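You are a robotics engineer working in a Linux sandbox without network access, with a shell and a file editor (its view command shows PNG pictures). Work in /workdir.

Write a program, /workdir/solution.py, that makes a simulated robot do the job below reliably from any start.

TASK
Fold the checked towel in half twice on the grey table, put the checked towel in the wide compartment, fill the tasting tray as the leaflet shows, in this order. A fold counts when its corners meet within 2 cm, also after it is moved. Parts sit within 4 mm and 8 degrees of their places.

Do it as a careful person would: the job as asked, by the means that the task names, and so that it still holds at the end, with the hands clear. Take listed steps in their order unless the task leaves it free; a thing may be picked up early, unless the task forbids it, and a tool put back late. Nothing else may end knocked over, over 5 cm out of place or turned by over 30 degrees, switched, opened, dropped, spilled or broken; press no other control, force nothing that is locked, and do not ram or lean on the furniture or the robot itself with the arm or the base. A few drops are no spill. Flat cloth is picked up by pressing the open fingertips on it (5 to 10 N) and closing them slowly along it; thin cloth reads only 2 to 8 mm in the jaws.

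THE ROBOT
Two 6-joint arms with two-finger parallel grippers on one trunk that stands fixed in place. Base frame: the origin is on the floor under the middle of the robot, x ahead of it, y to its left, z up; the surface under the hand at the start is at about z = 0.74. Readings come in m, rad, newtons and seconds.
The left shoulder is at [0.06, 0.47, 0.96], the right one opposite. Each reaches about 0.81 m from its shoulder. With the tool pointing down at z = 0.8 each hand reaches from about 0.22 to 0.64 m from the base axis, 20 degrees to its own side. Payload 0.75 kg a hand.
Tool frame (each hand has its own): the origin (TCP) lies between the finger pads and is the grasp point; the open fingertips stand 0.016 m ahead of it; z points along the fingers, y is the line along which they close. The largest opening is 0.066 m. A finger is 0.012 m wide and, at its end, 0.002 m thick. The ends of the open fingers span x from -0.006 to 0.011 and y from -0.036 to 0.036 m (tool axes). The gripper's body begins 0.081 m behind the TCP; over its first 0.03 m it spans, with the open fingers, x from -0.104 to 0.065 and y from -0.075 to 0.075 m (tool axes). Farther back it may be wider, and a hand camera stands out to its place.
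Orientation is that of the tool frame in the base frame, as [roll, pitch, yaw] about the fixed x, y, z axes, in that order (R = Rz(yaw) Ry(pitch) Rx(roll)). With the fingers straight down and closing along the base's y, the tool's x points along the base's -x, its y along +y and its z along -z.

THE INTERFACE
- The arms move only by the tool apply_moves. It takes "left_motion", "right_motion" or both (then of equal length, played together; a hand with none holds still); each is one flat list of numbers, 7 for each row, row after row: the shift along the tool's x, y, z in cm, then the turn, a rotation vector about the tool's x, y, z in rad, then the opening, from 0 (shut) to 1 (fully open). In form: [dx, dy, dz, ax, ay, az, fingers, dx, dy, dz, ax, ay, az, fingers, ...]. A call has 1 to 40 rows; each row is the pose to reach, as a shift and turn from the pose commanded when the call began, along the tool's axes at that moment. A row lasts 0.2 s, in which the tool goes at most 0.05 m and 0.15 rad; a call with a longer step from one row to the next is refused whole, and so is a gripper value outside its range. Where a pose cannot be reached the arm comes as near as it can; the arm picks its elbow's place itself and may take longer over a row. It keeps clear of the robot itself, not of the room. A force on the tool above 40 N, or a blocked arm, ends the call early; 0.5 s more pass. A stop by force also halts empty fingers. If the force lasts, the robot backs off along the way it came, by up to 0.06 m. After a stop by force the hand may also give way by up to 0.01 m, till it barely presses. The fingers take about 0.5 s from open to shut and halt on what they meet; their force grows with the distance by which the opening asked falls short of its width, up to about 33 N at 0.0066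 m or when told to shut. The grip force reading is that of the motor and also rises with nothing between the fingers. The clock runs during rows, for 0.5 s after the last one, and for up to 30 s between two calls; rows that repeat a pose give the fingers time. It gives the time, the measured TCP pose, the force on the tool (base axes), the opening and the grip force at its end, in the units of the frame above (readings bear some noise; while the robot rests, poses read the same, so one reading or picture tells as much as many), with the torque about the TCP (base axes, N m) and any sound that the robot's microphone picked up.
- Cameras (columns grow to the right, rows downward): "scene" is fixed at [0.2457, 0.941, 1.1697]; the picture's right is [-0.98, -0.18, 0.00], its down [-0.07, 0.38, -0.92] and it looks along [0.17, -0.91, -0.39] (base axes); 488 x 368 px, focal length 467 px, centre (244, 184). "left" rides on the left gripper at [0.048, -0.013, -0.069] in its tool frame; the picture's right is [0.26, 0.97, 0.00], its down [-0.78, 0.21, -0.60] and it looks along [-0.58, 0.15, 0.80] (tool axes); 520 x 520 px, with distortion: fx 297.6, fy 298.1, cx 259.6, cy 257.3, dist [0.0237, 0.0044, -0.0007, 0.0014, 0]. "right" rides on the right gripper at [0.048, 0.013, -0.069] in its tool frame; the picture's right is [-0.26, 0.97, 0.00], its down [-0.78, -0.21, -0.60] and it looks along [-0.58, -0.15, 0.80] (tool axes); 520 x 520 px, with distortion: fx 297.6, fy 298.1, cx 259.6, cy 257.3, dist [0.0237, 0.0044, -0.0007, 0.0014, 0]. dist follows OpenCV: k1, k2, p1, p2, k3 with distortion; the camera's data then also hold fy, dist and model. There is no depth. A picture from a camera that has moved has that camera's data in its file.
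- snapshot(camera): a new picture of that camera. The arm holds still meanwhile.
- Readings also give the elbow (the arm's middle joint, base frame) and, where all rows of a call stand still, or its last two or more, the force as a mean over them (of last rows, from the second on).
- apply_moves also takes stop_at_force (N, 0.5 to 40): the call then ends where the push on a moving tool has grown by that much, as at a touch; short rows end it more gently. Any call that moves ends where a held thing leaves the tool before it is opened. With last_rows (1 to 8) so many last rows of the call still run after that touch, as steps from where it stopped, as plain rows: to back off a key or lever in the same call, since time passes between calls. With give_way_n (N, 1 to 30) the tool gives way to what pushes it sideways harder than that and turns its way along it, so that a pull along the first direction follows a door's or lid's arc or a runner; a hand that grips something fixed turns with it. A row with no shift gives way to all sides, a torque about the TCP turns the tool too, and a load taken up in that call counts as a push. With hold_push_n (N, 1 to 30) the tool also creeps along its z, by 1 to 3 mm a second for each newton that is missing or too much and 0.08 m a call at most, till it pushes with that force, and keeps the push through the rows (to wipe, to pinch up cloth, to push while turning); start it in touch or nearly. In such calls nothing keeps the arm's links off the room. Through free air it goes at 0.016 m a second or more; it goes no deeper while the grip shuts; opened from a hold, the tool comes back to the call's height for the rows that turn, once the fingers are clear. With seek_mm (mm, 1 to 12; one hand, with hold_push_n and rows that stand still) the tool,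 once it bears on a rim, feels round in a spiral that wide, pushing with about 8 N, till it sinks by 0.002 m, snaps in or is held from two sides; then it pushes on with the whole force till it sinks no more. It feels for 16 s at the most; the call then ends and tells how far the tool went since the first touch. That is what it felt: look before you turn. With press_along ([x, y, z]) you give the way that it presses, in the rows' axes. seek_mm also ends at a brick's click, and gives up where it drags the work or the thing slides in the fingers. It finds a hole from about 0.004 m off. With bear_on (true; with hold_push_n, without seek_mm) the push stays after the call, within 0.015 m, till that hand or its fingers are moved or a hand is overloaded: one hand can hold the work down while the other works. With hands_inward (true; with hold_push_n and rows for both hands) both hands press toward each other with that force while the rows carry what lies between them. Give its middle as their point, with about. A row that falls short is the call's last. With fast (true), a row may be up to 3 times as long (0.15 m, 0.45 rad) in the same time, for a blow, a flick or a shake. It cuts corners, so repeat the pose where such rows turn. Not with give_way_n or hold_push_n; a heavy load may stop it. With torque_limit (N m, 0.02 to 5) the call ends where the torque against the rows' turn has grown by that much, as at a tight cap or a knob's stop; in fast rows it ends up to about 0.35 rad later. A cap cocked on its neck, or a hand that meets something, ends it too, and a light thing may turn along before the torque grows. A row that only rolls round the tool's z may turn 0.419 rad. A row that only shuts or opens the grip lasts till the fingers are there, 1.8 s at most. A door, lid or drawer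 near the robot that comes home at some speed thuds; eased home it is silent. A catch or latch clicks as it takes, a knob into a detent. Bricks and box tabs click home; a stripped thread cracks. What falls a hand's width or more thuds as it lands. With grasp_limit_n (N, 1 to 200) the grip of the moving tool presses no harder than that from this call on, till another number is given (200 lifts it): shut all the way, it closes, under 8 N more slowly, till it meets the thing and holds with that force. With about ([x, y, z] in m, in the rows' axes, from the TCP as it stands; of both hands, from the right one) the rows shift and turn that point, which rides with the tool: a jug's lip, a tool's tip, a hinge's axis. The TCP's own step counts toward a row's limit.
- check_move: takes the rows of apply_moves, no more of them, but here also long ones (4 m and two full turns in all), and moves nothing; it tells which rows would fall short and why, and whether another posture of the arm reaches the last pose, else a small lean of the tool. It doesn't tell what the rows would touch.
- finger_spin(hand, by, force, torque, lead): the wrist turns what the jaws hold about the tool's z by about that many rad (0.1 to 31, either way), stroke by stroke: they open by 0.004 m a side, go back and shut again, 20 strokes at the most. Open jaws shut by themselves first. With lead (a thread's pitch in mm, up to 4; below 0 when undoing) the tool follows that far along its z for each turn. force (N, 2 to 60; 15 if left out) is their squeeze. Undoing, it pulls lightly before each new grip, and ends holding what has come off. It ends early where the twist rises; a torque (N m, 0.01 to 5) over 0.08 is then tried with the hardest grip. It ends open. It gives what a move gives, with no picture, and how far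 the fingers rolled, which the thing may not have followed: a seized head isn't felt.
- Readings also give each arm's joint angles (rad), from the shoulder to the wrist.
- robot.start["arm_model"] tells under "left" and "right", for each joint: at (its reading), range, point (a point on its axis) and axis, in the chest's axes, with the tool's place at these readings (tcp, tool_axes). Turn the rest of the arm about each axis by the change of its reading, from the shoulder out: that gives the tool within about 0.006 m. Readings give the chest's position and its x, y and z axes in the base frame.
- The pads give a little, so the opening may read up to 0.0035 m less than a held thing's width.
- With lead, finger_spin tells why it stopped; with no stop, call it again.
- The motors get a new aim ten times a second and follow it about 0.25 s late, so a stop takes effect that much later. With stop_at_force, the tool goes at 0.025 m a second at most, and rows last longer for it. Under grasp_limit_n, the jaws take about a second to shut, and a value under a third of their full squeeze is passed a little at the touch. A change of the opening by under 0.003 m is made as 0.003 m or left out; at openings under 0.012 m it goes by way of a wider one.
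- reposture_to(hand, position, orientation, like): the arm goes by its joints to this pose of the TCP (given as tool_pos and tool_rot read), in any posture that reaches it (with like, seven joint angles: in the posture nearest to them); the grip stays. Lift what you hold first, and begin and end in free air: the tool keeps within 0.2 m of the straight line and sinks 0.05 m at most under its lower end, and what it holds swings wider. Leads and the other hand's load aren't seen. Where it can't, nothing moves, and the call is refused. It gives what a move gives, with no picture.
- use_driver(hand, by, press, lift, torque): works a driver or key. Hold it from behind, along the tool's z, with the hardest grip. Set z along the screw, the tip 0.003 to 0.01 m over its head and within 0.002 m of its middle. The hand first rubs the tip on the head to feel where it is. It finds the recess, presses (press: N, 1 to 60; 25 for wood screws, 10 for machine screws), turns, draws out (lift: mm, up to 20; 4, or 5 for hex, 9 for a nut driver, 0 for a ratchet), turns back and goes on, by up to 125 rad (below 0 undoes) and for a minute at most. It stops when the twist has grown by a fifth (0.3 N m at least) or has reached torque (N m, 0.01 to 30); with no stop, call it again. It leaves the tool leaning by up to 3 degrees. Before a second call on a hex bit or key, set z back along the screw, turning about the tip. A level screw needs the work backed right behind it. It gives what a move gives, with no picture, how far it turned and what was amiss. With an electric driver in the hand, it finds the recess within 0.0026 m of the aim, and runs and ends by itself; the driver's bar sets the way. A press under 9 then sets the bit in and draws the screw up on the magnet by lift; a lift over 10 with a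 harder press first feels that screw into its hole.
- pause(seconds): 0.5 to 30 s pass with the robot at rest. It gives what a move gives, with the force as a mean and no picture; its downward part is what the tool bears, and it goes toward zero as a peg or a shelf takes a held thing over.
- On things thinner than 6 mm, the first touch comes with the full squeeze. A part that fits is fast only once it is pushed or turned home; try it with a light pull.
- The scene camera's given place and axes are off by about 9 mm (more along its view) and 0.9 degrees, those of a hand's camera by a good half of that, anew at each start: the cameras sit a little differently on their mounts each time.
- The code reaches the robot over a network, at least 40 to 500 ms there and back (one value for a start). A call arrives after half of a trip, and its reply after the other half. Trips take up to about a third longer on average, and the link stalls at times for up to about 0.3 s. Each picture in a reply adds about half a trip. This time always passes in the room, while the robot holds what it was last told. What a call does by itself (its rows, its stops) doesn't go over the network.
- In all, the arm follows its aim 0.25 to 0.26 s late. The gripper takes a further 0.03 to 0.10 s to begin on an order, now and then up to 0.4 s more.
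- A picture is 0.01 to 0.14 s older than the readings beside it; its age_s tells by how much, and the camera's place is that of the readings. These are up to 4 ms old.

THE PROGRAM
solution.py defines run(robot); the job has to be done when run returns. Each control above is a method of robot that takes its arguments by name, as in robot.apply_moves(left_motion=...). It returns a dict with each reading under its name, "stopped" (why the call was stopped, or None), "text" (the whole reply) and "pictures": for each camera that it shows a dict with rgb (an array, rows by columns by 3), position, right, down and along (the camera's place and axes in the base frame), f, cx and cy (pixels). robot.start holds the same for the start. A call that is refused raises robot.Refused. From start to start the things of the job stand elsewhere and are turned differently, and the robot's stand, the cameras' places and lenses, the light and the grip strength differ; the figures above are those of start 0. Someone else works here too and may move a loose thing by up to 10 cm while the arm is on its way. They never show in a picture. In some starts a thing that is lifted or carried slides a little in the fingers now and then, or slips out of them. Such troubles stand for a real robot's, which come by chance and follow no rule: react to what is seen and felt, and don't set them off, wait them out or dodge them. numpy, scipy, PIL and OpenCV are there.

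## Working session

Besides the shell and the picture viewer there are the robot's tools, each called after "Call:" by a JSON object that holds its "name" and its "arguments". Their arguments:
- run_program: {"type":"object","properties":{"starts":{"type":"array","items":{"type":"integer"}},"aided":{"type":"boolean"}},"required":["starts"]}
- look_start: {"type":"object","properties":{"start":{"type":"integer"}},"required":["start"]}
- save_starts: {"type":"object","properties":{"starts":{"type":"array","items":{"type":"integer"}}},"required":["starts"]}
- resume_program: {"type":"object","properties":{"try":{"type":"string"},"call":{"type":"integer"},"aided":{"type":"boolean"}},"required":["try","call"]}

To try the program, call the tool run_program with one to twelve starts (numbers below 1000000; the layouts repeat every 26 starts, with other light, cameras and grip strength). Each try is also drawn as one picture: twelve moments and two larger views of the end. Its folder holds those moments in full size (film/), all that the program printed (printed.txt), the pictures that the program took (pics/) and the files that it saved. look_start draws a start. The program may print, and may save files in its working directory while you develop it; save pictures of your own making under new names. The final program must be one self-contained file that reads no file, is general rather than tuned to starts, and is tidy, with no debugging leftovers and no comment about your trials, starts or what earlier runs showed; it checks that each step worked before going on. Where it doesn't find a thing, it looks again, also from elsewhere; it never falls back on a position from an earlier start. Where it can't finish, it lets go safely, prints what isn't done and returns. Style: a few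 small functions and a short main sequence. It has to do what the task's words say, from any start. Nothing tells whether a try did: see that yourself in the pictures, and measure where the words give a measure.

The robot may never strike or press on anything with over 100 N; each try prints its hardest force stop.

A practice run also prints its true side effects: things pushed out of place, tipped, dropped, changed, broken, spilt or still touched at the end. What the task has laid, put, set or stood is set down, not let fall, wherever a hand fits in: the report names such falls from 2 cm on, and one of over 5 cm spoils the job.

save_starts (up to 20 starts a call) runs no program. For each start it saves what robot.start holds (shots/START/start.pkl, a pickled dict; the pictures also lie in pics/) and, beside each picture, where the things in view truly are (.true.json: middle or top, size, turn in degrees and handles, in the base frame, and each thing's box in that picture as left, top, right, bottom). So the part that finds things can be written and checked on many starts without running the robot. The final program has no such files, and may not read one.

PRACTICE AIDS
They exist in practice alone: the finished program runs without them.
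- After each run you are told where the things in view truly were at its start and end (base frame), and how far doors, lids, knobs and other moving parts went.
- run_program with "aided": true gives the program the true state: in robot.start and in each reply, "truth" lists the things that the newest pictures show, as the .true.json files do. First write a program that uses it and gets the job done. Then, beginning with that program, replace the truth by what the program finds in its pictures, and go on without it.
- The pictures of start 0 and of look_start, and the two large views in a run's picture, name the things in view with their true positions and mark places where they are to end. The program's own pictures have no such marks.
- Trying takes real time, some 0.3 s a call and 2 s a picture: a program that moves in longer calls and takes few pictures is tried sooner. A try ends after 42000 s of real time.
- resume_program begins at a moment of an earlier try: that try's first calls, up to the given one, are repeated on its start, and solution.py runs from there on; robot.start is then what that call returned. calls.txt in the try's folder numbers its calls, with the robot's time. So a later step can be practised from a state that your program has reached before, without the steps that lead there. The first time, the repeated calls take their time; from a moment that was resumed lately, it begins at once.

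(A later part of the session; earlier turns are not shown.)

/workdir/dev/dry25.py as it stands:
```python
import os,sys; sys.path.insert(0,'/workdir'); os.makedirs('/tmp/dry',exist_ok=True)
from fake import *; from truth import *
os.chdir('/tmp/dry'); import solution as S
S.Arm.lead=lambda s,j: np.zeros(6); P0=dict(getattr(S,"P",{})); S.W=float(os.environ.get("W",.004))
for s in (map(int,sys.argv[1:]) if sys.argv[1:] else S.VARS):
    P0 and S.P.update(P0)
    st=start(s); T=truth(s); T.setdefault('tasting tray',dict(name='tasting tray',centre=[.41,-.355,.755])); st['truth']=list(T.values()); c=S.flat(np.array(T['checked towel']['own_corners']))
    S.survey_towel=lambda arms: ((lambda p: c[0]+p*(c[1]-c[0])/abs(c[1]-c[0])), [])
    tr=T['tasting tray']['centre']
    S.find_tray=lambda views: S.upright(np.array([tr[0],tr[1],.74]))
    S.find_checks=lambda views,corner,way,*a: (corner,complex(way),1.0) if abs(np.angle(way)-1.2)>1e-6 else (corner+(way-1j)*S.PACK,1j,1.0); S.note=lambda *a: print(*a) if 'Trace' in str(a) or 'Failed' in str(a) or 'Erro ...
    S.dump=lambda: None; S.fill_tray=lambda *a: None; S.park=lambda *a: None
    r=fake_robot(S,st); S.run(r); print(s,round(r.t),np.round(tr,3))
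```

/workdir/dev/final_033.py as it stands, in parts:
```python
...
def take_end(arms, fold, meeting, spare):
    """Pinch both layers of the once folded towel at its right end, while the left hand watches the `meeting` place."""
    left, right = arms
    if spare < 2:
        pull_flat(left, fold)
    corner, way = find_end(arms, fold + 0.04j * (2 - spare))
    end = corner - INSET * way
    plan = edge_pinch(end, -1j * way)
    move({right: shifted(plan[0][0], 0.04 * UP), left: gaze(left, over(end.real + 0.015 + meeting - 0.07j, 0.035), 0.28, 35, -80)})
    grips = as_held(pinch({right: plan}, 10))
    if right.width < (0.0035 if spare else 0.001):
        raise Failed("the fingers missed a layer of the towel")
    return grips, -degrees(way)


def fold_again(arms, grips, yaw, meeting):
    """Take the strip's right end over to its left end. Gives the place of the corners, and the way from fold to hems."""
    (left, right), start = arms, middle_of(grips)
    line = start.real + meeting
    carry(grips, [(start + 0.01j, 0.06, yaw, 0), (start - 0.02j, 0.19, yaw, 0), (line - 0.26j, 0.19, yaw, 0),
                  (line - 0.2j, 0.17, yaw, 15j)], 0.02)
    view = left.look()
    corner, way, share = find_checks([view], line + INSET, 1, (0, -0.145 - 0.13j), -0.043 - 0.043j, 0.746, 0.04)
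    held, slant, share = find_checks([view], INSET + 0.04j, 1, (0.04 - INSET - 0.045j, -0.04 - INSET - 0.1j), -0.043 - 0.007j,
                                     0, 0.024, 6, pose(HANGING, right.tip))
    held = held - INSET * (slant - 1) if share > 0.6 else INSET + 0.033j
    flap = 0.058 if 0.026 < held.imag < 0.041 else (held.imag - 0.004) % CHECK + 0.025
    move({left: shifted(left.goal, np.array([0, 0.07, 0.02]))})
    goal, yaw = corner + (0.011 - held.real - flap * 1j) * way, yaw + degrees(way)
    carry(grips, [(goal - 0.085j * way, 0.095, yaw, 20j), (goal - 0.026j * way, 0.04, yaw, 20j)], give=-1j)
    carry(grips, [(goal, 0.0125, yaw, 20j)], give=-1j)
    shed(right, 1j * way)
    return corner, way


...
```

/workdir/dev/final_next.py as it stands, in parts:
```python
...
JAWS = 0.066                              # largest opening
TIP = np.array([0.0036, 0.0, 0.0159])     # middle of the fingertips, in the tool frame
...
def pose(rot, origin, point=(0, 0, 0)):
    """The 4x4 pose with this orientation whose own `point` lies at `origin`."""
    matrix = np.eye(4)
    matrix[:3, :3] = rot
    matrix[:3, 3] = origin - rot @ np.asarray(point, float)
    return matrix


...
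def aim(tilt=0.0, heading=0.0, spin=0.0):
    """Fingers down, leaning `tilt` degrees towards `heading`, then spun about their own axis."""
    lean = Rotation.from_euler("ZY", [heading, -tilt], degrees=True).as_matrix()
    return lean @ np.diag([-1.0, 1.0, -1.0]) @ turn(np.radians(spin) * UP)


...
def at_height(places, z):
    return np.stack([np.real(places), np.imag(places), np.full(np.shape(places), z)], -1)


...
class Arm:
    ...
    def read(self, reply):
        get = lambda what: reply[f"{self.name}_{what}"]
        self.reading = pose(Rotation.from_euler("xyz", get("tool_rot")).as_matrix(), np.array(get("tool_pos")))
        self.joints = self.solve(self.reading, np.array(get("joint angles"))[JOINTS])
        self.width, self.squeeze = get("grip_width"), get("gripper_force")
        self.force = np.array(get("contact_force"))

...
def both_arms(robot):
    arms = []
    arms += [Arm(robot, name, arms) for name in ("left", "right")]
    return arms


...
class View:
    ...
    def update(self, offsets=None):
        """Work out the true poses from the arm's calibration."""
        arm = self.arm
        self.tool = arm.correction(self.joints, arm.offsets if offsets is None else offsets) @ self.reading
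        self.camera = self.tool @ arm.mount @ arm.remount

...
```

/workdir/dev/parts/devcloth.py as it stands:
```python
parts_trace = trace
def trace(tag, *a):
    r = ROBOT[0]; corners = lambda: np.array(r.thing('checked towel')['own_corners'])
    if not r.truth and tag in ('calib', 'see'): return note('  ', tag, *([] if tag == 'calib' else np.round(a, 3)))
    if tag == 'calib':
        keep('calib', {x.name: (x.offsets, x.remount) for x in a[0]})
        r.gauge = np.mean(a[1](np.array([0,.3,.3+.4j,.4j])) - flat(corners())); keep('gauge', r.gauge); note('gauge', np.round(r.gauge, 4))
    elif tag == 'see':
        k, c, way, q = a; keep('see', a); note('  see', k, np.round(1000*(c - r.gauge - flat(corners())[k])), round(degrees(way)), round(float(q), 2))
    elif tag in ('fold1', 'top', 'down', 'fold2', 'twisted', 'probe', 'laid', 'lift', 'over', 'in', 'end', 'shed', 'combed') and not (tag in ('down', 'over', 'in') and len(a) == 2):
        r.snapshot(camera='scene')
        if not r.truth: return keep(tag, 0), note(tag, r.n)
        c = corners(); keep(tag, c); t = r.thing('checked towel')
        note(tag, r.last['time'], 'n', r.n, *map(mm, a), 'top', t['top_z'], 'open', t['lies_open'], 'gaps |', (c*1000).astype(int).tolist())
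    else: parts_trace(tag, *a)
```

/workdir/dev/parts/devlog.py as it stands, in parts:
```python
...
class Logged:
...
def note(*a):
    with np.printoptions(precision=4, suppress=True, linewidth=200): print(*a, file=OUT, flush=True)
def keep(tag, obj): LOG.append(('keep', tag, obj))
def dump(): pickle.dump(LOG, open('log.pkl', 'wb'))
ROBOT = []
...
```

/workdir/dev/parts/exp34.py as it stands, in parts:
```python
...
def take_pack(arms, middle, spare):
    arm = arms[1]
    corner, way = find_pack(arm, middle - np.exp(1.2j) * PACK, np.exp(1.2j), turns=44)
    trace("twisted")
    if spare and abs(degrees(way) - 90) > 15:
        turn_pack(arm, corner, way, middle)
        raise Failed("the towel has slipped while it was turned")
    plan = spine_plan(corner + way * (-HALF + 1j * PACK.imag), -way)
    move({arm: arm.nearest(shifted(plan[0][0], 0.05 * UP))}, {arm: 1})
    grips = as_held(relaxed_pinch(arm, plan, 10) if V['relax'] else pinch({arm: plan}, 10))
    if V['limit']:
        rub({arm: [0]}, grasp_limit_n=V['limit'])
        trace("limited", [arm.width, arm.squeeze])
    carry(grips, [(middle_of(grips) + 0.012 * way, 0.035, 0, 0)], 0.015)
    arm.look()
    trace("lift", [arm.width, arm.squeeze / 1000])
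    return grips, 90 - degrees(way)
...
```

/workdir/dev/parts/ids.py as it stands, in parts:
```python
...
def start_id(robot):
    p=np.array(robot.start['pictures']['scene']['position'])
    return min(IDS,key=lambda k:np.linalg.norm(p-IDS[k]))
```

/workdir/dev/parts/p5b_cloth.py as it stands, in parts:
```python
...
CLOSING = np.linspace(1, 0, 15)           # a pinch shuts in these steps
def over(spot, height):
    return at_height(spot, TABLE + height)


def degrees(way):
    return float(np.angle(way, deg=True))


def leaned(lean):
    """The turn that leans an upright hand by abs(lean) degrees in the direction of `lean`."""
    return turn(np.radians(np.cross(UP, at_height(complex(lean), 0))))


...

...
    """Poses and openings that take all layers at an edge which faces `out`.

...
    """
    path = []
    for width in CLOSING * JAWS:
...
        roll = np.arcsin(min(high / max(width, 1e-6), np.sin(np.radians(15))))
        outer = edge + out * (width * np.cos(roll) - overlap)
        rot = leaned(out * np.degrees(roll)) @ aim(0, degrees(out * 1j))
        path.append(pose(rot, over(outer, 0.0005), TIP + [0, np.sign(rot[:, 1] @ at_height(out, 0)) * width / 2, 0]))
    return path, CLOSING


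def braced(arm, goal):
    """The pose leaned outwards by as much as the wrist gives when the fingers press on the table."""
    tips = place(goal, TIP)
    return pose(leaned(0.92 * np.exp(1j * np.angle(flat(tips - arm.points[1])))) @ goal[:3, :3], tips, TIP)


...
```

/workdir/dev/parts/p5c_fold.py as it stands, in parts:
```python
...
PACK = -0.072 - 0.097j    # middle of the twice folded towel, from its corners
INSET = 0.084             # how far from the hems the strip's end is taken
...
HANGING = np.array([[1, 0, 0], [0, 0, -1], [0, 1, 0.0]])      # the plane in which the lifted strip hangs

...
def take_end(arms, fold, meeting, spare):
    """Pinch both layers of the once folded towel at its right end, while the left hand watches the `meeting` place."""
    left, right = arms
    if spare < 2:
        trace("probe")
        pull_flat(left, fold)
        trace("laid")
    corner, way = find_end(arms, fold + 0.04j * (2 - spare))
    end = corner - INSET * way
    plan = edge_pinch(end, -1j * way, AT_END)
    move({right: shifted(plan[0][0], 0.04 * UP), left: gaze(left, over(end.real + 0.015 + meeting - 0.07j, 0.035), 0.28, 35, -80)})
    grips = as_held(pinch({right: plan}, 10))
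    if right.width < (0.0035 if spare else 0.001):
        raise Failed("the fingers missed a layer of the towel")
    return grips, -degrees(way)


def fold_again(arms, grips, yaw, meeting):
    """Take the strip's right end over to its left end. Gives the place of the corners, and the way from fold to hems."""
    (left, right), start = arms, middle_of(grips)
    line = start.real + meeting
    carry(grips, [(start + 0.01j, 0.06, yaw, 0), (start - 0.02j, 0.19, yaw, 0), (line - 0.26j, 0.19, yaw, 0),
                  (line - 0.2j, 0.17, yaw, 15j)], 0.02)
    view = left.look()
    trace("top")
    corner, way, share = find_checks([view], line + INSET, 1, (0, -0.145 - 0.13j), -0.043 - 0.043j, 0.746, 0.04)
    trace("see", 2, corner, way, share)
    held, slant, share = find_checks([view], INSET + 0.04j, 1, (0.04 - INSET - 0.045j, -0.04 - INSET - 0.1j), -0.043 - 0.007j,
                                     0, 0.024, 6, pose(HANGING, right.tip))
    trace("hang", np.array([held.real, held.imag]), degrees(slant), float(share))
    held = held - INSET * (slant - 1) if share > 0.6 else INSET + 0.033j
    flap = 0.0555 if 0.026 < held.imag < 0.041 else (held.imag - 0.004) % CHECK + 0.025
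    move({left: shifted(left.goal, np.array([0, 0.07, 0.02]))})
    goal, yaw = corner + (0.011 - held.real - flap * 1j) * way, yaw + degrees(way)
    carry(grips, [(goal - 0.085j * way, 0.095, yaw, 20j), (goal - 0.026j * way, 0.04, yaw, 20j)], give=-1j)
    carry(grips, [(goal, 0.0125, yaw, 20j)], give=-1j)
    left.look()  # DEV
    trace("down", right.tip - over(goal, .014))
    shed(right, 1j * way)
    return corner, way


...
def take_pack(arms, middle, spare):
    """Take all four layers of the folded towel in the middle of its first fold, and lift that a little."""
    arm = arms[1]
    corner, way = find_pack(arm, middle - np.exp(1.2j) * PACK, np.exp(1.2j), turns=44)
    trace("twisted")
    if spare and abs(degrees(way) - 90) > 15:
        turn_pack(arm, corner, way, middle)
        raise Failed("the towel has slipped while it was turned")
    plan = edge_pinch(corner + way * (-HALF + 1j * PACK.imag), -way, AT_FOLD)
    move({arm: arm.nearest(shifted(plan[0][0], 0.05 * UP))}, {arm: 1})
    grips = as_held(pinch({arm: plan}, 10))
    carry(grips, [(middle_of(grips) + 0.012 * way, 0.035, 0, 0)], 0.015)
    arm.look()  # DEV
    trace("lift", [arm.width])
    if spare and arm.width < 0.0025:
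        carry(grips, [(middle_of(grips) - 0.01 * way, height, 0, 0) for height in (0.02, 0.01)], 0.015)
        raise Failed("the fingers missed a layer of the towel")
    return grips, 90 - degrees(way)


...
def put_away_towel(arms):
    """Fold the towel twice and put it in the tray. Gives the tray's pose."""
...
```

Call:
{"name": "run_program", "arguments": {"starts": [3,9,2,21,4,7,16,0,5,14,18,20], "aided": true}}

```text
start 3: the program ran to its end; ended at 149 s after 84 calls; force stops 0; side effects: none; picture: runs/037_start3/film.png
truly, at the start (base frame, m): checked towel middle [0.488, 0.018, 0.741], its own corners [[0.335, -0.191, 0.741], [0.637, -0.185, 0.741], [0.634, 0.217, 0.741], [0.333, 0.212, 0.742]], 100% lying open; grey table top [0.635, -0.05, 0.74], turned -90.0 degrees; wide compartment top [0.46, -0.396, 0.748], turned -90.0 degrees; honey pot middle [0.486, 0.451, 0.77], turned 77.0 degrees; honey dipper middle [0.536, 0.269, 0.803], turned -107.0 degrees; pot lid middle [0.63, 0.417, 0.753], turned 37.0 degrees; pale honey jar middle [0.763, 0.255, 0.765], turned -23.0 degrees; amber honey jar middle [0.444, 0.35, 0.765], turned -157.0 degrees; dark honey jar middle [0.79, 0.327, 0.765], turned 4.0 degrees; dipper stand middle [0.536, 0.269, 0.755], turned -107.0 degrees; tasting tray middle [0.46, -0.355, 0.755], turned -90.0 degrees
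truly, at the end (base frame, m): checked towel middle [0.451, -0.395, 0.756], its own corners [[0.364, -0.322, 0.754], [0.364, -0.313, 0.752], [0.354, -0.318, 0.75], [0.363, -0.317, 0.749]], 25% lying open; grey table top [0.635, -0.05, 0.74], turned -90.0 degrees; wide compartment top [0.46, -0.396, 0.748], turned -90.0 degrees; honey pot middle [0.486, 0.451, 0.77], turned 77.0 degrees; honey dipper middle [0.536, 0.269, 0.803], turned -107.0 degrees; pot lid middle [0.63, 0.417, 0.753], turned 37.0 degrees; pale honey jar middle [0.763, 0.255, 0.765], turned -23.0 degrees; amber honey jar middle [0.444, 0.35, 0.765], turned -157.0 degrees; tasting tray middle [0.46, -0.355, 0.755], turned -90.0 degrees; dipper stand middle [0.536, 0.269, 0.755], turned -107.0 degrees; tray leaflet middle [0.826, -0.063, 0.873], turned -93.0 degrees

start 9: the program ran to its end; ended at 168 s after 82 calls; force stops 0; side effects: none; picture: runs/037_start9/film.png
truly, at the start (base frame, m): checked towel middle [0.492, 0.026, 0.741], its own corners [[0.342, -0.185, 0.741], [0.644, -0.175, 0.741], [0.635, 0.227, 0.741], [0.334, 0.217, 0.742]], 100% lying open; grey table top [0.635, -0.05, 0.74], turned -90.0 degrees; wide compartment top [0.46, -0.396, 0.748], turned -90.0 degrees; honey pot middle [0.457, 0.305, 0.77], turned 117.0 degrees; honey dipper middle [0.745, 0.237, 0.803], turned -91.0 degrees; pot lid middle [0.557, 0.351, 0.753], turned 171.0 degrees; pale honey jar middle [0.63, 0.435, 0.765], turned 59.0 degrees; amber honey jar middle [0.382, 0.456, 0.765], turned -79.0 degrees; dark honey jar middle [0.334, 0.383, 0.765], turned -154.0 degrees; tasting tray middle [0.46, -0.355, 0.755], turned -90.0 degrees; dipper stand middle [0.745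, 0.237, 0.755], turned -91.0 degrees
truly, at the end (base frame, m): checked towel middle [0.451, -0.4, 0.754], its own corners [[0.364, -0.322, 0.754], [0.368, -0.316, 0.752], [0.352, -0.325, 0.751], [0.357, -0.33, 0.749]], 26% lying open; grey table top [0.635, -0.05, 0.74], turned -90.0 degrees; wide compartment top [0.46, -0.396, 0.748], turned -90.0 degrees; honey pot middle [0.457, 0.305, 0.77], turned 117.0 degrees; honey dipper middle [0.745, 0.237, 0.803], turned -91.0 degrees; pot lid middle [0.557, 0.351, 0.753], turned 171.0 degrees; pale honey jar middle [0.63, 0.435, 0.765], turned 59.0 degrees; amber honey jar middle [0.382, 0.456, 0.765], turned -79.0 degrees; dark honey jar middle [0.334, 0.383, 0.765], turned -154.0 degrees; tasting tray middle [0.46, -0.355, 0.755], turned -90.0 degrees; dipper stand middle [0.745, 0.237, 0.755], turned -91.0 degrees; tray leaflet middle [0.782, -0.237, 0.873], turned -83.0 degrees

start 2: the program ran to its end; ended at 142 s after 81 calls; force stops 0; side effects: none; picture: runs/037_start2/film.png
truly, at the start (base frame, m): checked towel middle [0.42, 0.031, 0.741], its own corners [[0.262, -0.174, 0.741], [0.563, -0.177, 0.741], [0.572, 0.226, 0.741], [0.27, 0.229, 0.742]], 100% lying open; grey table top [0.585, -0.05, 0.74], turned -90.0 degrees; wide compartment top [0.41, -0.396, 0.748], turned -90.0 degrees; honey pot middle [0.365, 0.304, 0.77], turned -171.0 degrees; honey dipper middle [0.666, 0.231, 0.803], turned -117.0 degrees; pot lid middle [0.309, 0.447, 0.753], turned 61.0 degrees; pale honey jar middle [0.483, 0.307, 0.765], turned 149.0 degrees; amber honey jar middle [0.667, 0.34, 0.765], turned 56.0 degrees; dark honey jar middle [0.457, 0.492, 0.765], turned 52.0 degrees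; tasting tray middle [0.41, -0.355, 0.755], turned -90.0 degrees; folded teal t-shirt middle [0.44, 1.047, 0.771], turned -89.0 degrees; folded teal t-shirt middle [0.432, 1.05, 0.75], turned -91.0 degrees
truly, at the end (base frame, m): checked towel middle [0.406, -0.399, 0.755], its own corners [[0.315, -0.327, 0.755], [0.315, -0.322, 0.753], [0.312, -0.32, 0.749], [0.322, -0.318, 0.749]], 25% lying open; grey table top [0.585, -0.05, 0.74], turned -90.0 degrees; wide compartment top [0.41, -0.396, 0.748], turned -90.0 degrees; honey pot middle [0.365, 0.304, 0.77], turned -171.0 degrees; honey dipper middle [0.666, 0.231, 0.803], turned -117.0 degrees; pot lid middle [0.309, 0.447, 0.753], turned 61.0 degrees; pale honey jar middle [0.483, 0.307, 0.765], turned 149.0 degrees; amber honey jar middle [0.667, 0.34, 0.765], turned 56.0 degrees; dark honey jar middle [0.457, 0.492, 0.765], turned 52.0 degrees; tasting tray middle [0.41, -0.355, 0.755], turned -90.0 degrees; dipper stand middle [0.666, 0.231, 0.755], turned -117.0 degrees

start 21: the program ran to its end; ended at 169 s after 83 calls; force stops 0; side effects: none; picture: runs/037_start21/film.png
truly, at the start (base frame, m): checked towel middle [0.488, 0.016, 0.741], its own corners [[0.332, -0.191, 0.741], [0.634, -0.19, 0.741], [0.637, 0.213, 0.741], [0.336, 0.212, 0.742]], 100% lying open; grey table top [0.635, -0.05, 0.74], turned -90.0 degrees; wide compartment top [0.46, -0.396, 0.748], turned -90.0 degrees; honey pot middle [0.498, 0.334, 0.77], turned -106.0 degrees; honey dipper middle [0.666, 0.155, 0.803], turned -90.0 degrees; pot lid middle [0.505, 0.437, 0.753], turned -142.0 degrees; pale honey jar middle [0.311, 0.408, 0.765], turned -96.0 degrees; amber honey jar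 middle [0.394, 0.298, 0.765], turned 17.0 degrees; dark honey jar middle [0.414, 0.485, 0.765], turned -13.0 degrees; tasting tray middle [0.46, -0.355, 0.755], turned -90.0 degrees; dipper stand middle [0.666, 0.155, 0.755], turned -90.0 degrees
truly, at the end (base frame, m): checked towel middle [0.45, -0.398, 0.755], its own corners [[0.363, -0.324, 0.754], [0.364, -0.314, 0.752], [0.352, -0.322, 0.75], [0.359, -0.325, 0.749]], 26% lying open; grey table top [0.635, -0.05, 0.74], turned -90.0 degrees; wide compartment top [0.46, -0.396, 0.748], turned -90.0 degrees; honey pot middle [0.498, 0.334, 0.77], turned -106.0 degrees; honey dipper middle [0.666, 0.155, 0.803], turned -90.0 degrees; pot lid middle [0.505, 0.437, 0.753], turned -142.0 degrees; pale honey jar middle [0.311, 0.408, 0.765], turned -96.0 degrees; amber honey jar middle [0.394, 0.298, 0.765], turned 17.0 degrees; dark honey jar middle [0.414, 0.485, 0.765], turned -13.0 degrees; tasting tray middle [0.46, -0.355, 0.755], turned -90.0 degrees; dipper stand middle [0.666, 0.155, 0.755], turned -90.0 degrees

start 4: the program ran to its end; ended at 153 s after 84 calls; force stops 0; side effects: none; picture: runs/037_start4/film.png
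truly, at the start (base frame, m): checked towel middle [0.462, 0.022, 0.741], its own corners [[0.3, -0.18, 0.741], [0.601, -0.188, 0.741], [0.617, 0.215, 0.741], [0.316, 0.223, 0.742]], 100% lying open; grey table top [0.585, -0.05, 0.74], turned -90.0 degrees; wide compartment top [0.41, -0.396, 0.748], turned -90.0 degrees; honey pot middle [0.474, 0.424, 0.77], turned -62.0 degrees; honey dipper middle [0.674, 0.144, 0.803], turned -103.0 degrees; pot lid middle [0.487, 0.31, 0.753], turned 34.0 degrees; pale honey jar middle [0.394, 0.392, 0.765], turned -95.0 degrees; amber honey jar middle [0.397, 0.304, 0.765], turned -113.0 degrees; dark honey jar middle [0.296, 0.408, 0.765], turned -2.0 degrees; dipper stand middle [0.674, 0.144, 0.755], turned -103.0 degrees; tasting tray middle [0.41, -0.355, 0.755], turned -90.0 degrees
truly, at the end (base frame, m): checked towel middle [0.396, -0.394, 0.756], its own corners [[0.289, -0.352, 0.754], [0.285, -0.338, 0.75], [0.283, -0.352, 0.749], [0.302, -0.337, 0.749]], 25% lying open; grey table top [0.585, -0.05, 0.74], turned -90.0 degrees; wide compartment top [0.41, -0.396, 0.748], turned -90.0 degrees; honey pot middle [0.474, 0.424, 0.77], turned -62.0 degrees; honey dipper middle [0.674, 0.144, 0.803], turned -103.0 degrees; pot lid middle [0.487, 0.31, 0.753], turned 34.0 degrees; pale honey jar middle [0.394, 0.392, 0.765], turned -95.0 degrees; amber honey jar middle [0.397, 0.304, 0.765], turned -113.0 degrees; dark honey jar middle [0.296, 0.408, 0.765], turned -2.0 degrees; tasting tray middle [0.41, -0.355, 0.755], turned -90.0 degrees; tray leaflet middle [0.728, -0.188, 0.873], turned -89.0 degrees

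start 7: the program ran to its end; ended at 146 s after 83 calls; force stops 0; side effects: none; picture: runs/037_start7/film.png
truly, at the start (base frame, m): checked towel middle [0.385, 0.02, 0.741], its own corners [[0.222, -0.181, 0.741], [0.523, -0.191, 0.741], [0.541, 0.211, 0.741], [0.24, 0.221, 0.742]], 100% lying open; grey table top [0.585, -0.05, 0.74], turned -90.0 degrees; wide compartment top [0.41, -0.396, 0.748], turned -90.0 degrees; honey pot middle [0.682, 0.295, 0.77], turned -131.0 degrees; honey dipper middle [0.577, 0.281, 0.803], turned -73.0 degrees; pot lid middle [0.525, 0.463, 0.753], turned 140.0 degrees; pale honey jar middle [0.265, 0.456, 0.765], turned -29.0 degrees; amber honey jar middle [0.281, 0.349, 0.765], turned -156.0 degrees; dark honey jar middle [0.52, 0.371, 0.765], turned 172.0 degrees; tasting tray middle [0.41, -0.355, 0.755], turned -90.0 degrees; tray leaflet middle [0.746, -0.07, 0.873], turned -106.0 degrees; folded teal t-shirt middle [0.44, 1.047, 0.771], turned -89.0 degrees; folded teal t-shirt middle [0.432, 1.05, 0.75], turned -91.0 degrees
truly, at the end (base frame, m): checked towel middle [0.404, -0.392, 0.754], its own corners [[0.312, -0.327, 0.754], [0.321, -0.311, 0.752], [0.316, -0.307, 0.75], [0.323, -0.299, 0.749]], 27% lying open; grey table top [0.585, -0.05, 0.74], turned -90.0 degrees; wide compartment top [0.41, -0.396, 0.748], turned -90.0 degrees; honey pot middle [0.682, 0.295, 0.77], turned -131.0 degrees; honey dipper middle [0.577, 0.281, 0.803], turned -73.0 degrees; pot lid middle [0.525, 0.463, 0.753], turned 140.0 degrees; pale honey jar middle [0.265, 0.456, 0.765], turned -29.0 degrees; amber honey jar middle [0.281, 0.349, 0.765], turned -156.0 degrees; dark honey jar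 middle [0.52, 0.371, 0.765], turned 172.0 degrees; tasting tray middle [0.41, -0.355, 0.755], turned -90.0 degrees; dipper stand middle [0.577, 0.281, 0.755], turned -73.0 degrees; tray leaflet middle [0.746, -0.07, 0.873], turned -106.0 degrees

start 16: the program ran to its end; ended at 148 s after 84 calls; force stops 0; side effects: none; picture: runs/037_start16/film.png
truly, at the start (base frame, m): checked towel middle [0.42, 0.031, 0.741], its own corners [[0.262, -0.174, 0.741], [0.563, -0.177, 0.741], [0.572, 0.226, 0.741], [0.27, 0.229, 0.742]], 100% lying open; grey table top [0.585, -0.05, 0.74], turned -90.0 degrees; wide compartment top [0.41, -0.396, 0.748], turned -90.0 degrees; honey pot middle [0.335, 0.293, 0.77], turned -9.0 degrees; honey dipper middle [0.671, 0.173, 0.803], turned -52.0 degrees; pot lid middle [0.465, 0.32, 0.753], turned -61.0 degrees; pale honey jar middle [0.68, 0.457, 0.765], turned -27.0 degrees; amber honey jar middle [0.389, 0.493, 0.765], turned 122.0 degrees; dark honey jar middle [0.316, 0.402, 0.765], turned 35.0 degrees; dipper stand middle [0.671, 0.173, 0.755], turned -52.0 degrees; tasting tray middle [0.41, -0.355, 0.755], turned -90.0 degrees
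truly, at the end (base frame, m): checked towel middle [0.407, -0.399, 0.754], its own corners [[0.318, -0.325, 0.754], [0.32, -0.315, 0.752], [0.311, -0.321, 0.75], [0.32, -0.32, 0.749]], 25% lying open; grey table top [0.585, -0.05, 0.74], turned -90.0 degrees; wide compartment top [0.41, -0.396, 0.748], turned -90.0 degrees; honey pot middle [0.335, 0.293, 0.77], turned -9.0 degrees; honey dipper middle [0.671, 0.173, 0.803], turned -52.0 degrees; pale honey jar middle [0.68, 0.457, 0.765], turned -27.0 degrees; amber honey jar middle [0.389, 0.493, 0.765], turned 122.0 degrees; dark honey jar middle [0.316, 0.402, 0.765], turned 35.0 degrees; tasting tray middle [0.41, -0.355, 0.755], turned -90.0 degrees; dipper stand middle [0.671, 0.173, 0.755], turned -52.0 degrees; tray leaflet middle [0.746, -0.191, 0.873], turned -79.0 degrees

start 0: the program ran to its end; ended at 133 s after 81 calls; force stops 0; side effects: none; picture: runs/037_start0/film.png
truly, at the start (base frame, m): checked towel middle [0.386, 0.019, 0.741], its own corners [[0.231, -0.188, 0.741], [0.532, -0.186, 0.741], [0.535, 0.216, 0.741], [0.233, 0.214, 0.742]], 100% lying open; grey table top [0.585, -0.05, 0.74], turned -90.0 degrees; wide compartment top [0.41, -0.396, 0.748], turned -90.0 degrees; honey pot middle [0.7, 0.238, 0.77], turned 88.0 degrees; honey dipper middle [0.509, 0.302, 0.803], turned -83.0 degrees; pot lid middle [0.434, 0.385, 0.753], turned 16.0 degrees; pale honey jar middle [0.325, 0.314, 0.765], turned 99.0 degrees; amber honey jar middle [0.415, 0.292, 0.765], turned 18.0 degrees; dark honey jar middle [0.494, 0.485, 0.765], turned 90.0 degrees; tasting tray middle [0.41, -0.355, 0.755], turned -90.0 degrees; dipper stand middle [0.509, 0.302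, 0.755], turned -83.0 degrees
truly, at the end (base frame, m): checked towel middle [0.405, -0.399, 0.754], its own corners [[0.317, -0.322, 0.754], [0.315, -0.315, 0.753], [0.307, -0.325, 0.75], [0.315, -0.33, 0.749]], 27% lying open; grey table top [0.585, -0.05, 0.74], turned -90.0 degrees; wide compartment top [0.41, -0.396, 0.748], turned -90.0 degrees; honey pot middle [0.7, 0.238, 0.77], turned 88.0 degrees; honey dipper middle [0.509, 0.302, 0.803], turned -83.0 degrees; pot lid middle [0.434, 0.385, 0.753], turned 16.0 degrees; pale honey jar middle [0.325, 0.314, 0.765], turned 99.0 degrees; amber honey jar middle [0.415, 0.292, 0.765], turned 18.0 degrees; dark honey jar middle [0.494, 0.485, 0.765], turned 90.0 degrees; tasting tray middle [0.41, -0.355, 0.755], turned -90.0 degrees; dipper stand middle [0.509, 0.302, 0.755], turned -83.0 degrees; tray leaflet middle [0.773, -0.062, 0.873], turned -103.0 degrees

start 5: the program ran to its end; ended at 142 s after 84 calls; force stops 0; side effects: none; picture: runs/037_start5/film.png
truly, at the start (base frame, m): checked towel middle [0.514, -0.023, 0.741], its own corners [[0.365, -0.235, 0.741], [0.666, -0.224, 0.741], [0.657, 0.178, 0.741], [0.356, 0.168, 0.742]], 100% lying open; grey table top [0.635, -0.1, 0.74], turned -90.0 degrees; wide compartment top [0.46, -0.446, 0.748], turned -90.0 degrees; honey pot middle [0.649, 0.358, 0.77], turned 107.0 degrees; honey dipper middle [0.721, 0.198, 0.803], turned -127.0 degrees; pot lid middle [0.458, 0.286, 0.753], turned 85.0 degrees; pale honey jar middle [0.402, 0.378, 0.765], turned -133.0 degrees; amber honey jar middle [0.536, 0.369, 0.765], turned -144.0 degrees; dark honey jar middle [0.325, 0.239, 0.765], turned 150.0 degrees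; tasting tray middle [0.46, -0.405, 0.755], turned -90.0 degrees
truly, at the end (base frame, m): checked towel middle [0.452, -0.444, 0.757], its own corners [[0.357, -0.378, 0.754], [0.356, -0.369, 0.749], [0.348, -0.383, 0.751], [0.363, -0.382, 0.749]], 25% lying open; grey table top [0.635, -0.1, 0.74], turned -90.0 degrees; wide compartment top [0.46, -0.446, 0.748], turned -90.0 degrees; honey pot middle [0.649, 0.358, 0.77], turned 107.0 degrees; pot lid middle [0.458, 0.286, 0.753], turned 85.0 degrees; pale honey jar middle [0.402, 0.378, 0.765], turned -133.0 degrees; amber honey jar middle [0.536, 0.369, 0.765], turned -144.0 degrees; dark honey jar middle [0.325, 0.239, 0.765], turned 150.0 degrees; tasting tray middle [0.46, -0.405, 0.755], turned -90.0 degrees; tray leaflet middle [0.802, -0.264, 0.873], turned -85.0 degrees

start 14: the program ran to its end; ended at 151 s after 81 calls; force stops 0; side effects: none; picture: runs/037_start14/film.png
truly, at the start (base frame, m): checked towel middle [0.47, 0.031, 0.741], its own corners [[0.312, -0.174, 0.741], [0.613, -0.177, 0.741], [0.622, 0.226, 0.741], [0.32, 0.229, 0.742]], 100% lying open; grey table top [0.635, -0.05, 0.74], turned -90.0 degrees; wide compartment top [0.46, -0.396, 0.748], turned -90.0 degrees; honey pot middle [0.54, 0.411, 0.77], turned -63.0 degrees; honey dipper middle [0.665, 0.266, 0.803], turned -111.0 degrees; pot lid middle [0.509, 0.293, 0.753], turned -160.0 degrees; pale honey jar middle [0.422, 0.379, 0.765], turned 94.0 degrees; amber honey jar middle [0.396, 0.294, 0.765], turned 83.0 degrees; dark honey jar middle [0.737, 0.388, 0.765], turned -138.0 degrees; tasting tray middle [0.46, -0.355, 0.755], turned -90.0 degrees; folded teal t-shirt middle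 [0.49, 1.047, 0.771], turned -89.0 degrees; folded teal t-shirt middle [0.481, 1.05, 0.75], turned -91.0 degrees; tray leaflet middle [0.744, -0.178, 0.873], turned -88.0 degrees
truly, at the end (base frame, m): checked towel middle [0.451, -0.397, 0.754], its own corners [[0.361, -0.326, 0.758], [0.361, -0.314, 0.751], [0.354, -0.322, 0.751], [0.361, -0.328, 0.749]], 26% lying open; grey table top [0.635, -0.05, 0.74], turned -90.0 degrees; wide compartment top [0.46, -0.396, 0.748], turned -90.0 degrees; honey pot middle [0.54, 0.411, 0.77], turned -63.0 degrees; pot lid middle [0.509, 0.293, 0.753], turned -160.0 degrees; pale honey jar middle [0.422, 0.379, 0.765], turned 94.0 degrees; amber honey jar middle [0.396, 0.294, 0.765], turned 83.0 degrees; dark honey jar middle [0.737, 0.388, 0.765], turned -138.0 degrees; tasting tray middle [0.46, -0.355, 0.755], turned -90.0 degrees; tray leaflet middle [0.744, -0.178, 0.873], turned -88.0 degrees

start 18: the program ran to its end; ended at 144 s after 82 calls; force stops 0; side effects: none; picture: runs/037_start18/film.png
truly, at the start (base frame, m): checked towel middle [0.445, 0.019, 0.741], its own corners [[0.281, -0.182, 0.741], [0.583, -0.192, 0.741], [0.602, 0.21, 0.741], [0.301, 0.221, 0.742]], 100% lying open; grey table top [0.585, -0.05, 0.74], turned -90.0 degrees; wide compartment top [0.41, -0.396, 0.748], turned -90.0 degrees; honey pot middle [0.296, 0.361, 0.77], turned -23.0 degrees; honey dipper middle [0.609, 0.303, 0.803], turned -108.0 degrees; pot lid middle [0.59, 0.459, 0.753], turned 155.0 degrees; pale honey jar middle [0.423, 0.276, 0.765], turned -40.0 degrees; amber honey jar middle [0.504, 0.294, 0.765], turned -130.0 degrees; dark honey jar middle [0.449, 0.38, 0.765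], turned -4.0 degrees; dipper stand middle [0.609, 0.303, 0.755], turned -108.0 degrees; tasting tray middle [0.41, -0.355, 0.755], turned -90.0 degrees; tray leaflet middle [0.739, -0.115, 0.873], turned -84.0 degrees
truly, at the end (base frame, m): checked towel middle [0.401, -0.394, 0.755], its own corners [[0.311, -0.321, 0.754], [0.307, -0.315, 0.751], [0.302, -0.321, 0.751], [0.308, -0.328, 0.749]], 26% lying open; grey table top [0.585, -0.05, 0.74], turned -90.0 degrees; wide compartment top [0.41, -0.396, 0.748], turned -90.0 degrees; honey pot middle [0.296, 0.361, 0.77], turned -23.0 degrees; pale honey jar middle [0.423, 0.276, 0.765], turned -40.0 degrees; amber honey jar middle [0.504, 0.294, 0.765], turned -130.0 degrees; dark honey jar middle [0.449, 0.38, 0.765], turned -4.0 degrees; tasting tray middle [0.41, -0.355, 0.755], turned -90.0 degrees; tray leaflet middle [0.739, -0.115, 0.873], turned -84.0 degrees

start 20: the program ran to its end; ended at 155 s after 83 calls; force stops 0; side effects: none; picture: runs/037_start20/film.png
truly, at the start (base frame, m): checked towel middle [0.447, 0.02, 0.741], its own corners [[0.3, -0.193, 0.741], [0.601, -0.179, 0.741], [0.588, 0.223, 0.741], [0.287, 0.21, 0.742]], 100% lying open; grey table top [0.585, -0.05, 0.74], turned -90.0 degrees; wide compartment top [0.41, -0.396, 0.748], turned -90.0 degrees; honey pot middle [0.726, 0.386, 0.77], turned -169.0 degrees; honey dipper middle [0.573, 0.295, 0.803], turned -95.0 degrees; pot lid middle [0.527, 0.444, 0.753], turned 7.0 degrees; pale honey jar middle [0.353, 0.395, 0.765], turned -54.0 degrees; amber honey jar middle [0.528, 0.364, 0.765], turned 175.0 degrees; dark honey jar middle [0.398, 0.282, 0.765], turned 155.0 degrees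; tasting tray middle [0.41, -0.355, 0.755], turned -90.0 degrees; folded teal t-shirt middle [0.44, 1.047, 0.771], turned -89.0 degrees; folded teal t-shirt middle [0.431, 1.05, 0.75], turned -91.0 degrees
truly, at the end (base frame, m): checked towel middle [0.403, -0.395, 0.754], its own corners [[0.316, -0.321, 0.754], [0.318, -0.311, 0.752], [0.311, -0.316, 0.751], [0.317, -0.317, 0.749]], 25% lying open; grey table top [0.585, -0.05, 0.74], turned -90.0 degrees; wide compartment top [0.41, -0.396, 0.748], turned -90.0 degrees; honey pot middle [0.726, 0.386, 0.77], turned -169.0 degrees; honey dipper middle [0.573, 0.295, 0.803], turned -95.0 degrees; pot lid middle [0.527, 0.444, 0.753], turned 7.0 degrees; pale honey jar middle [0.353, 0.395, 0.765], turned -54.0 degrees; amber honey jar middle [0.528, 0.364, 0.765], turned 175.0 degrees; dark honey jar middle [0.398, 0.282, 0.765], turned 155.0 degrees; tasting tray middle [0.41, -0.355, 0.755], turned -90.0 degrees; dipper stand middle [0.573, 0.296, 0.755], turned -95.0 degrees; tray leaflet middle [0.776, -0.027, 0.873], turned -96.0 degrees
```

```bash
cd /workdir/dev; python3 fl.py 037 | sed 's/ffo10 fov0.047//'; python3 sp.py 037; grep "AGAIN\|Trace\|Error" ../runs/037*/out.txt
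```

```text
fea(0.0018, 0.0027)  037 20 10N ov 49.8 57.8 in 79.2 71.2 | Fz 13.6 20.3 rise -0.2 d   4  -9 w 4.8 4.5 v 32 [ 19] 4,-13 11,-15 -4,-2 
fea(0.0018, 0.0027)  037 14 10N ov 50.9 56.1 in 77.3 71.5 | Fz 12.6 14.4 rise 0.4 d   4  -8 w 4.3 4.3 v 32 [ 17] 4,-9 12,-8 -4,-5 
fea(0.0018, 0.0027)  037  7 10N ov 49.4 57.4 in 82.3 74.3 | Fz 11.9 20.0 rise -0.1 d   3  -9 w 5.4 5.1 v 34 [ 13] 2,-12 9,-10 0,-6 
fea(0.0018, 0.0027)  037 21 10N ov 48.4 54.6 in 83.7 76.0 | Fz 11.7 15.0 rise 0.7 d   7  -8 w 7.3 6.5 v 30 [ 18] 1,-15 10,-13 -6,-6 
fea(0.0018, 0.0027)  037  0 10N ov 47.4 54.7 in 85.2 77.5 | Fz 11.8 25.1 rise 0.5 d   2 -13 w 6.2 4.4 v 32 [ 18] 6,-11 13,-9 -5,-7 
fea(0.0018, 0.0027)  037  9 10N ov 47.8 55.0 in 83.9 78.2 | Fz 11.8 19.4 rise 0.7 d   5 -14 w 6.1 4.8 v 30 [ 28] 5,-15 11,-25 -7,-3 
fea(0.0027, 0.0033)  037  2 10N ov 50.9 57.9 in 80.7 72.7 | Fz 11.6  8.5 rise 0.5 d   2  -0 w 4.2 4.0 v 32 [ 11] -4,-9 5,-6 -1,-6 
fea(0.0027, 0.0033)  037  4 10N ov 49.9 58.6 in 86.4 72.8 | Fz  8.7  6.8 rise 1.1 d   5  -2 w 4.3 4.3 v 30 [ 18] -4,-8 13,-7 -4,-7 
fea(0.0027, 0.0033)  037  5 10N ov 47.4 55.8 in 82.5 72.8 | Fz 10.7  9.3 rise 0.4 d   5  -4 w 4.7 4.3 v 28 [ 18] 2,-10 13,-9 -4,-6 
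fea(0.0027, 0.0033)  037  3 10N ov 48.7 56.1 in 83.7 72.9 | Fz 13.9 15.1 rise 1.0 d   4  -9 w 5.0 4.0 v 30 [ 15] -2,-13 9,-11 0,-9 
fea(0.0027, 0.0033)  037 16 10N ov 51.3 59.3 in 82.6 74.6 | Fz  7.6  5.3 rise 1.0 d  -0  -0 w 4.5 4.5 v 32 [ 18] 4,-14 12,-14 -2,-8 
fea(0.0027, 0.0033)  037 18 10N ov 48.0 54.4 in 83.4 75.7 | Fz 11.4  5.4 rise 1.1 d   3   2 w 5.0 4.7 v 30 [ 17] 4,-8 11,-6 -6,-4 
ear0.0027          037  0 ov 64 51 | rise  0.5 Fz 14 15 dy  -2 | w  8.0  3.9  3.9 sq 33 | hem 111 116 118| c0   2, -1 c1  -2, -2 c3   3, -0 S  5 [18>16] 
ear0.0027          037  2 ov 48 49 | rise  0.3 Fz 11 14 dy  -3 | w  7.4  3.5  3.7 sq 31 | hem 120 117 109| c0  -6, -2 c1  -3, -7 c3   3,  3 S 12 [11>13] 
ear0.0027          037 16 ov 51 43 | rise  0.8 Fz 13 15 dy  -5 | w  5.4  3.6  3.6 sq 33 | hem 120 119 115| c0  -7, -7 c1  -5, -4 c3   1,  3 S 13 [17>11] 
ear0.0027          037 18 ov 62 50 | rise  0.4 Fz 13 12 dy  -4 | w  8.3  7.2  7.2 sq 15 | hem 111 118 118| c0   1, -3 c1  -2, -4 c3   1, -1 S  4 [16>13] 
ear0.0027          037 20 ov 52 41 | rise  0.1 Fz 11 15 dy  -4 | w  9.0  4.2  4.2 sq 13 | hem 122 123 118| c0  -5, -7 c1  -4, -3 c3   3,  4 S 14 [16>10] 
ear0.0027          037 21 ov 59 50 | rise -0.0 Fz 13 19 dy  -8 | w 10.3  3.9  3.9 sq 21 | hem 115 119 115| c0  -3, -3 c1  -1, -2 c3   1,  2 S  6 [17>15] 
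ear0.00355         037  3 ov 48 50 | rise  1.3 Fz 13 13 dy  -2 | w  5.9  3.2  3.2 sq 33 | hem 121 120 115| c0   0,  1 c1  -1, -4 c3   1,  1 S  5 [15>11] 
ear0.00355         037  4 ov 51 48 | rise  1.1 Fz 14 12 dy  -5 | w  6.9  3.4  3.5 sq 33 | hem 101  86  85| c0  -1,  4 c1  -4,  2 c3  12, 19 S 23 [17>24] 
ear0.00355         037  5 ov 51 42 | rise  1.0 Fz 14 13 dy  -7 | w  7.6  6.5  6.5 sq 20 | hem 108 107 112| c0   0,  4 c1  -1,  1 c3   8,  6 S 10 [18>16] 
ear0.00355         037  7 ov 49 45 | rise  0.7 Fz 10 14 dy  -3 | w  8.7  6.6  3.6 sq 21 | hem 141 133 113| c0 -13,-22 c1  -5,-13 c3   1,  7 S 32 [13>30] 
ear0.00355         037  9 ov 61 46 | rise  1.6 Fz 13 10 dy  -3 | w  3.7  3.7  3.7 sq 33 | hem 111 116 118| c0  -1, -3 c1  -4, -2 c3   0,  1 S  5 [23>18] 
ear0.00355         037 14 ov 57 45 | rise  0.9 Fz 15 12 dy  -7 | w  7.9  4.3  4.3 sq 33 | hem 111 116 112| c0   0, -7 c1   0, -2 c3   2, -0 S  7 [16>14] 
```

```bash
cd /workdir/dev
python3 - <<'E'
s=open('parts/p5b_cloth.py').read()
old=s[s.index("def edge_pinch"):s.index("def braced")]
new='''def edge_pinch(edge, out, heights, overlap=0.047):
    """Poses and openings that take all layers at an edge which faces `out`.

    The outer finger slides along the table. The inner one pins the cloth `overlap` inside the edge; it stands at the
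    first of the two `heights` until the cloth has buckled, and then eases up to the second.
    """
    path = []
    for width in CLOSING * JAWS:
        high = np.interp(width, [0.033, overlap], heights[::-1])
        roll = np.arcsin(min(high / max(width, 1e-6), np.sin(np.radians(15))))
        outer = edge + out * (width * np.cos(roll) - overlap)
        rot = leaned(out * np.degrees(roll)) @ aim(0, degrees(out * 1j))
        path.append(pose(rot, over(outer, 0.0005), TIP + [0, np.sign(rot[:, 1] @ at_height(out, 0)) * width / 2, 0]))
    return path, CLOSING


'''
open('parts/p5b_cloth.py','w').write(s.replace(old,new))
s=open('parts/p5c_fold.py').read()
s=s.replace("edge_pinch(end, -1j * way)","edge_pinch(end, -1j * way, AT_END)").replace("1j * PACK.imag), -way)","1j * PACK.imag), -way, AT_FOLD)")
s=s.replace("HANGING =","AT_END = 0.0022, 0.003    # heights of the pinning finger on two layers\nAT_FOLD = 0.0025, 0.0035  # and on four\nHANGING =",1)
s=s.replace("flap = 0.058 if","flap = 0.0555 if")
open('parts/p5c_fold.py','w').write(s)
E
cat > parts/exp38.py <<'E'
VARS = {s: dict(AT_FOLD=((.0027, .0035), (.0018, .003))[k % 2]) for k, s in enumerate((1, 6, 8, 10, 11, 12, 13, 15, 17, 19, 22, 23))}
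def run(robot):
    sid = start_id(robot); robot = Logged(robot); ROBOT[:] = [robot]
    globals().update(VARS.get(sid, {})); note(sid, VARS.get(sid)); keep('V', VARS.get(sid, {}))
    try:
        put_away_towel(both_arms(robot))
    except Exception as e:
        import traceback; note(traceback.format_exc()[-300:])
    finally:
        dump()
E
python3 mkfinal.py /workdir/dev/final_next.py; ./build.sh devcloth.py exp38.py; python3 dry25.py 1 6 | tr '\n' ';'
```

```text
1700 lines; longest 133
1 102 [ 0.41  -0.355  0.755];6 102 [ 0.51  -0.355  0.755];
```

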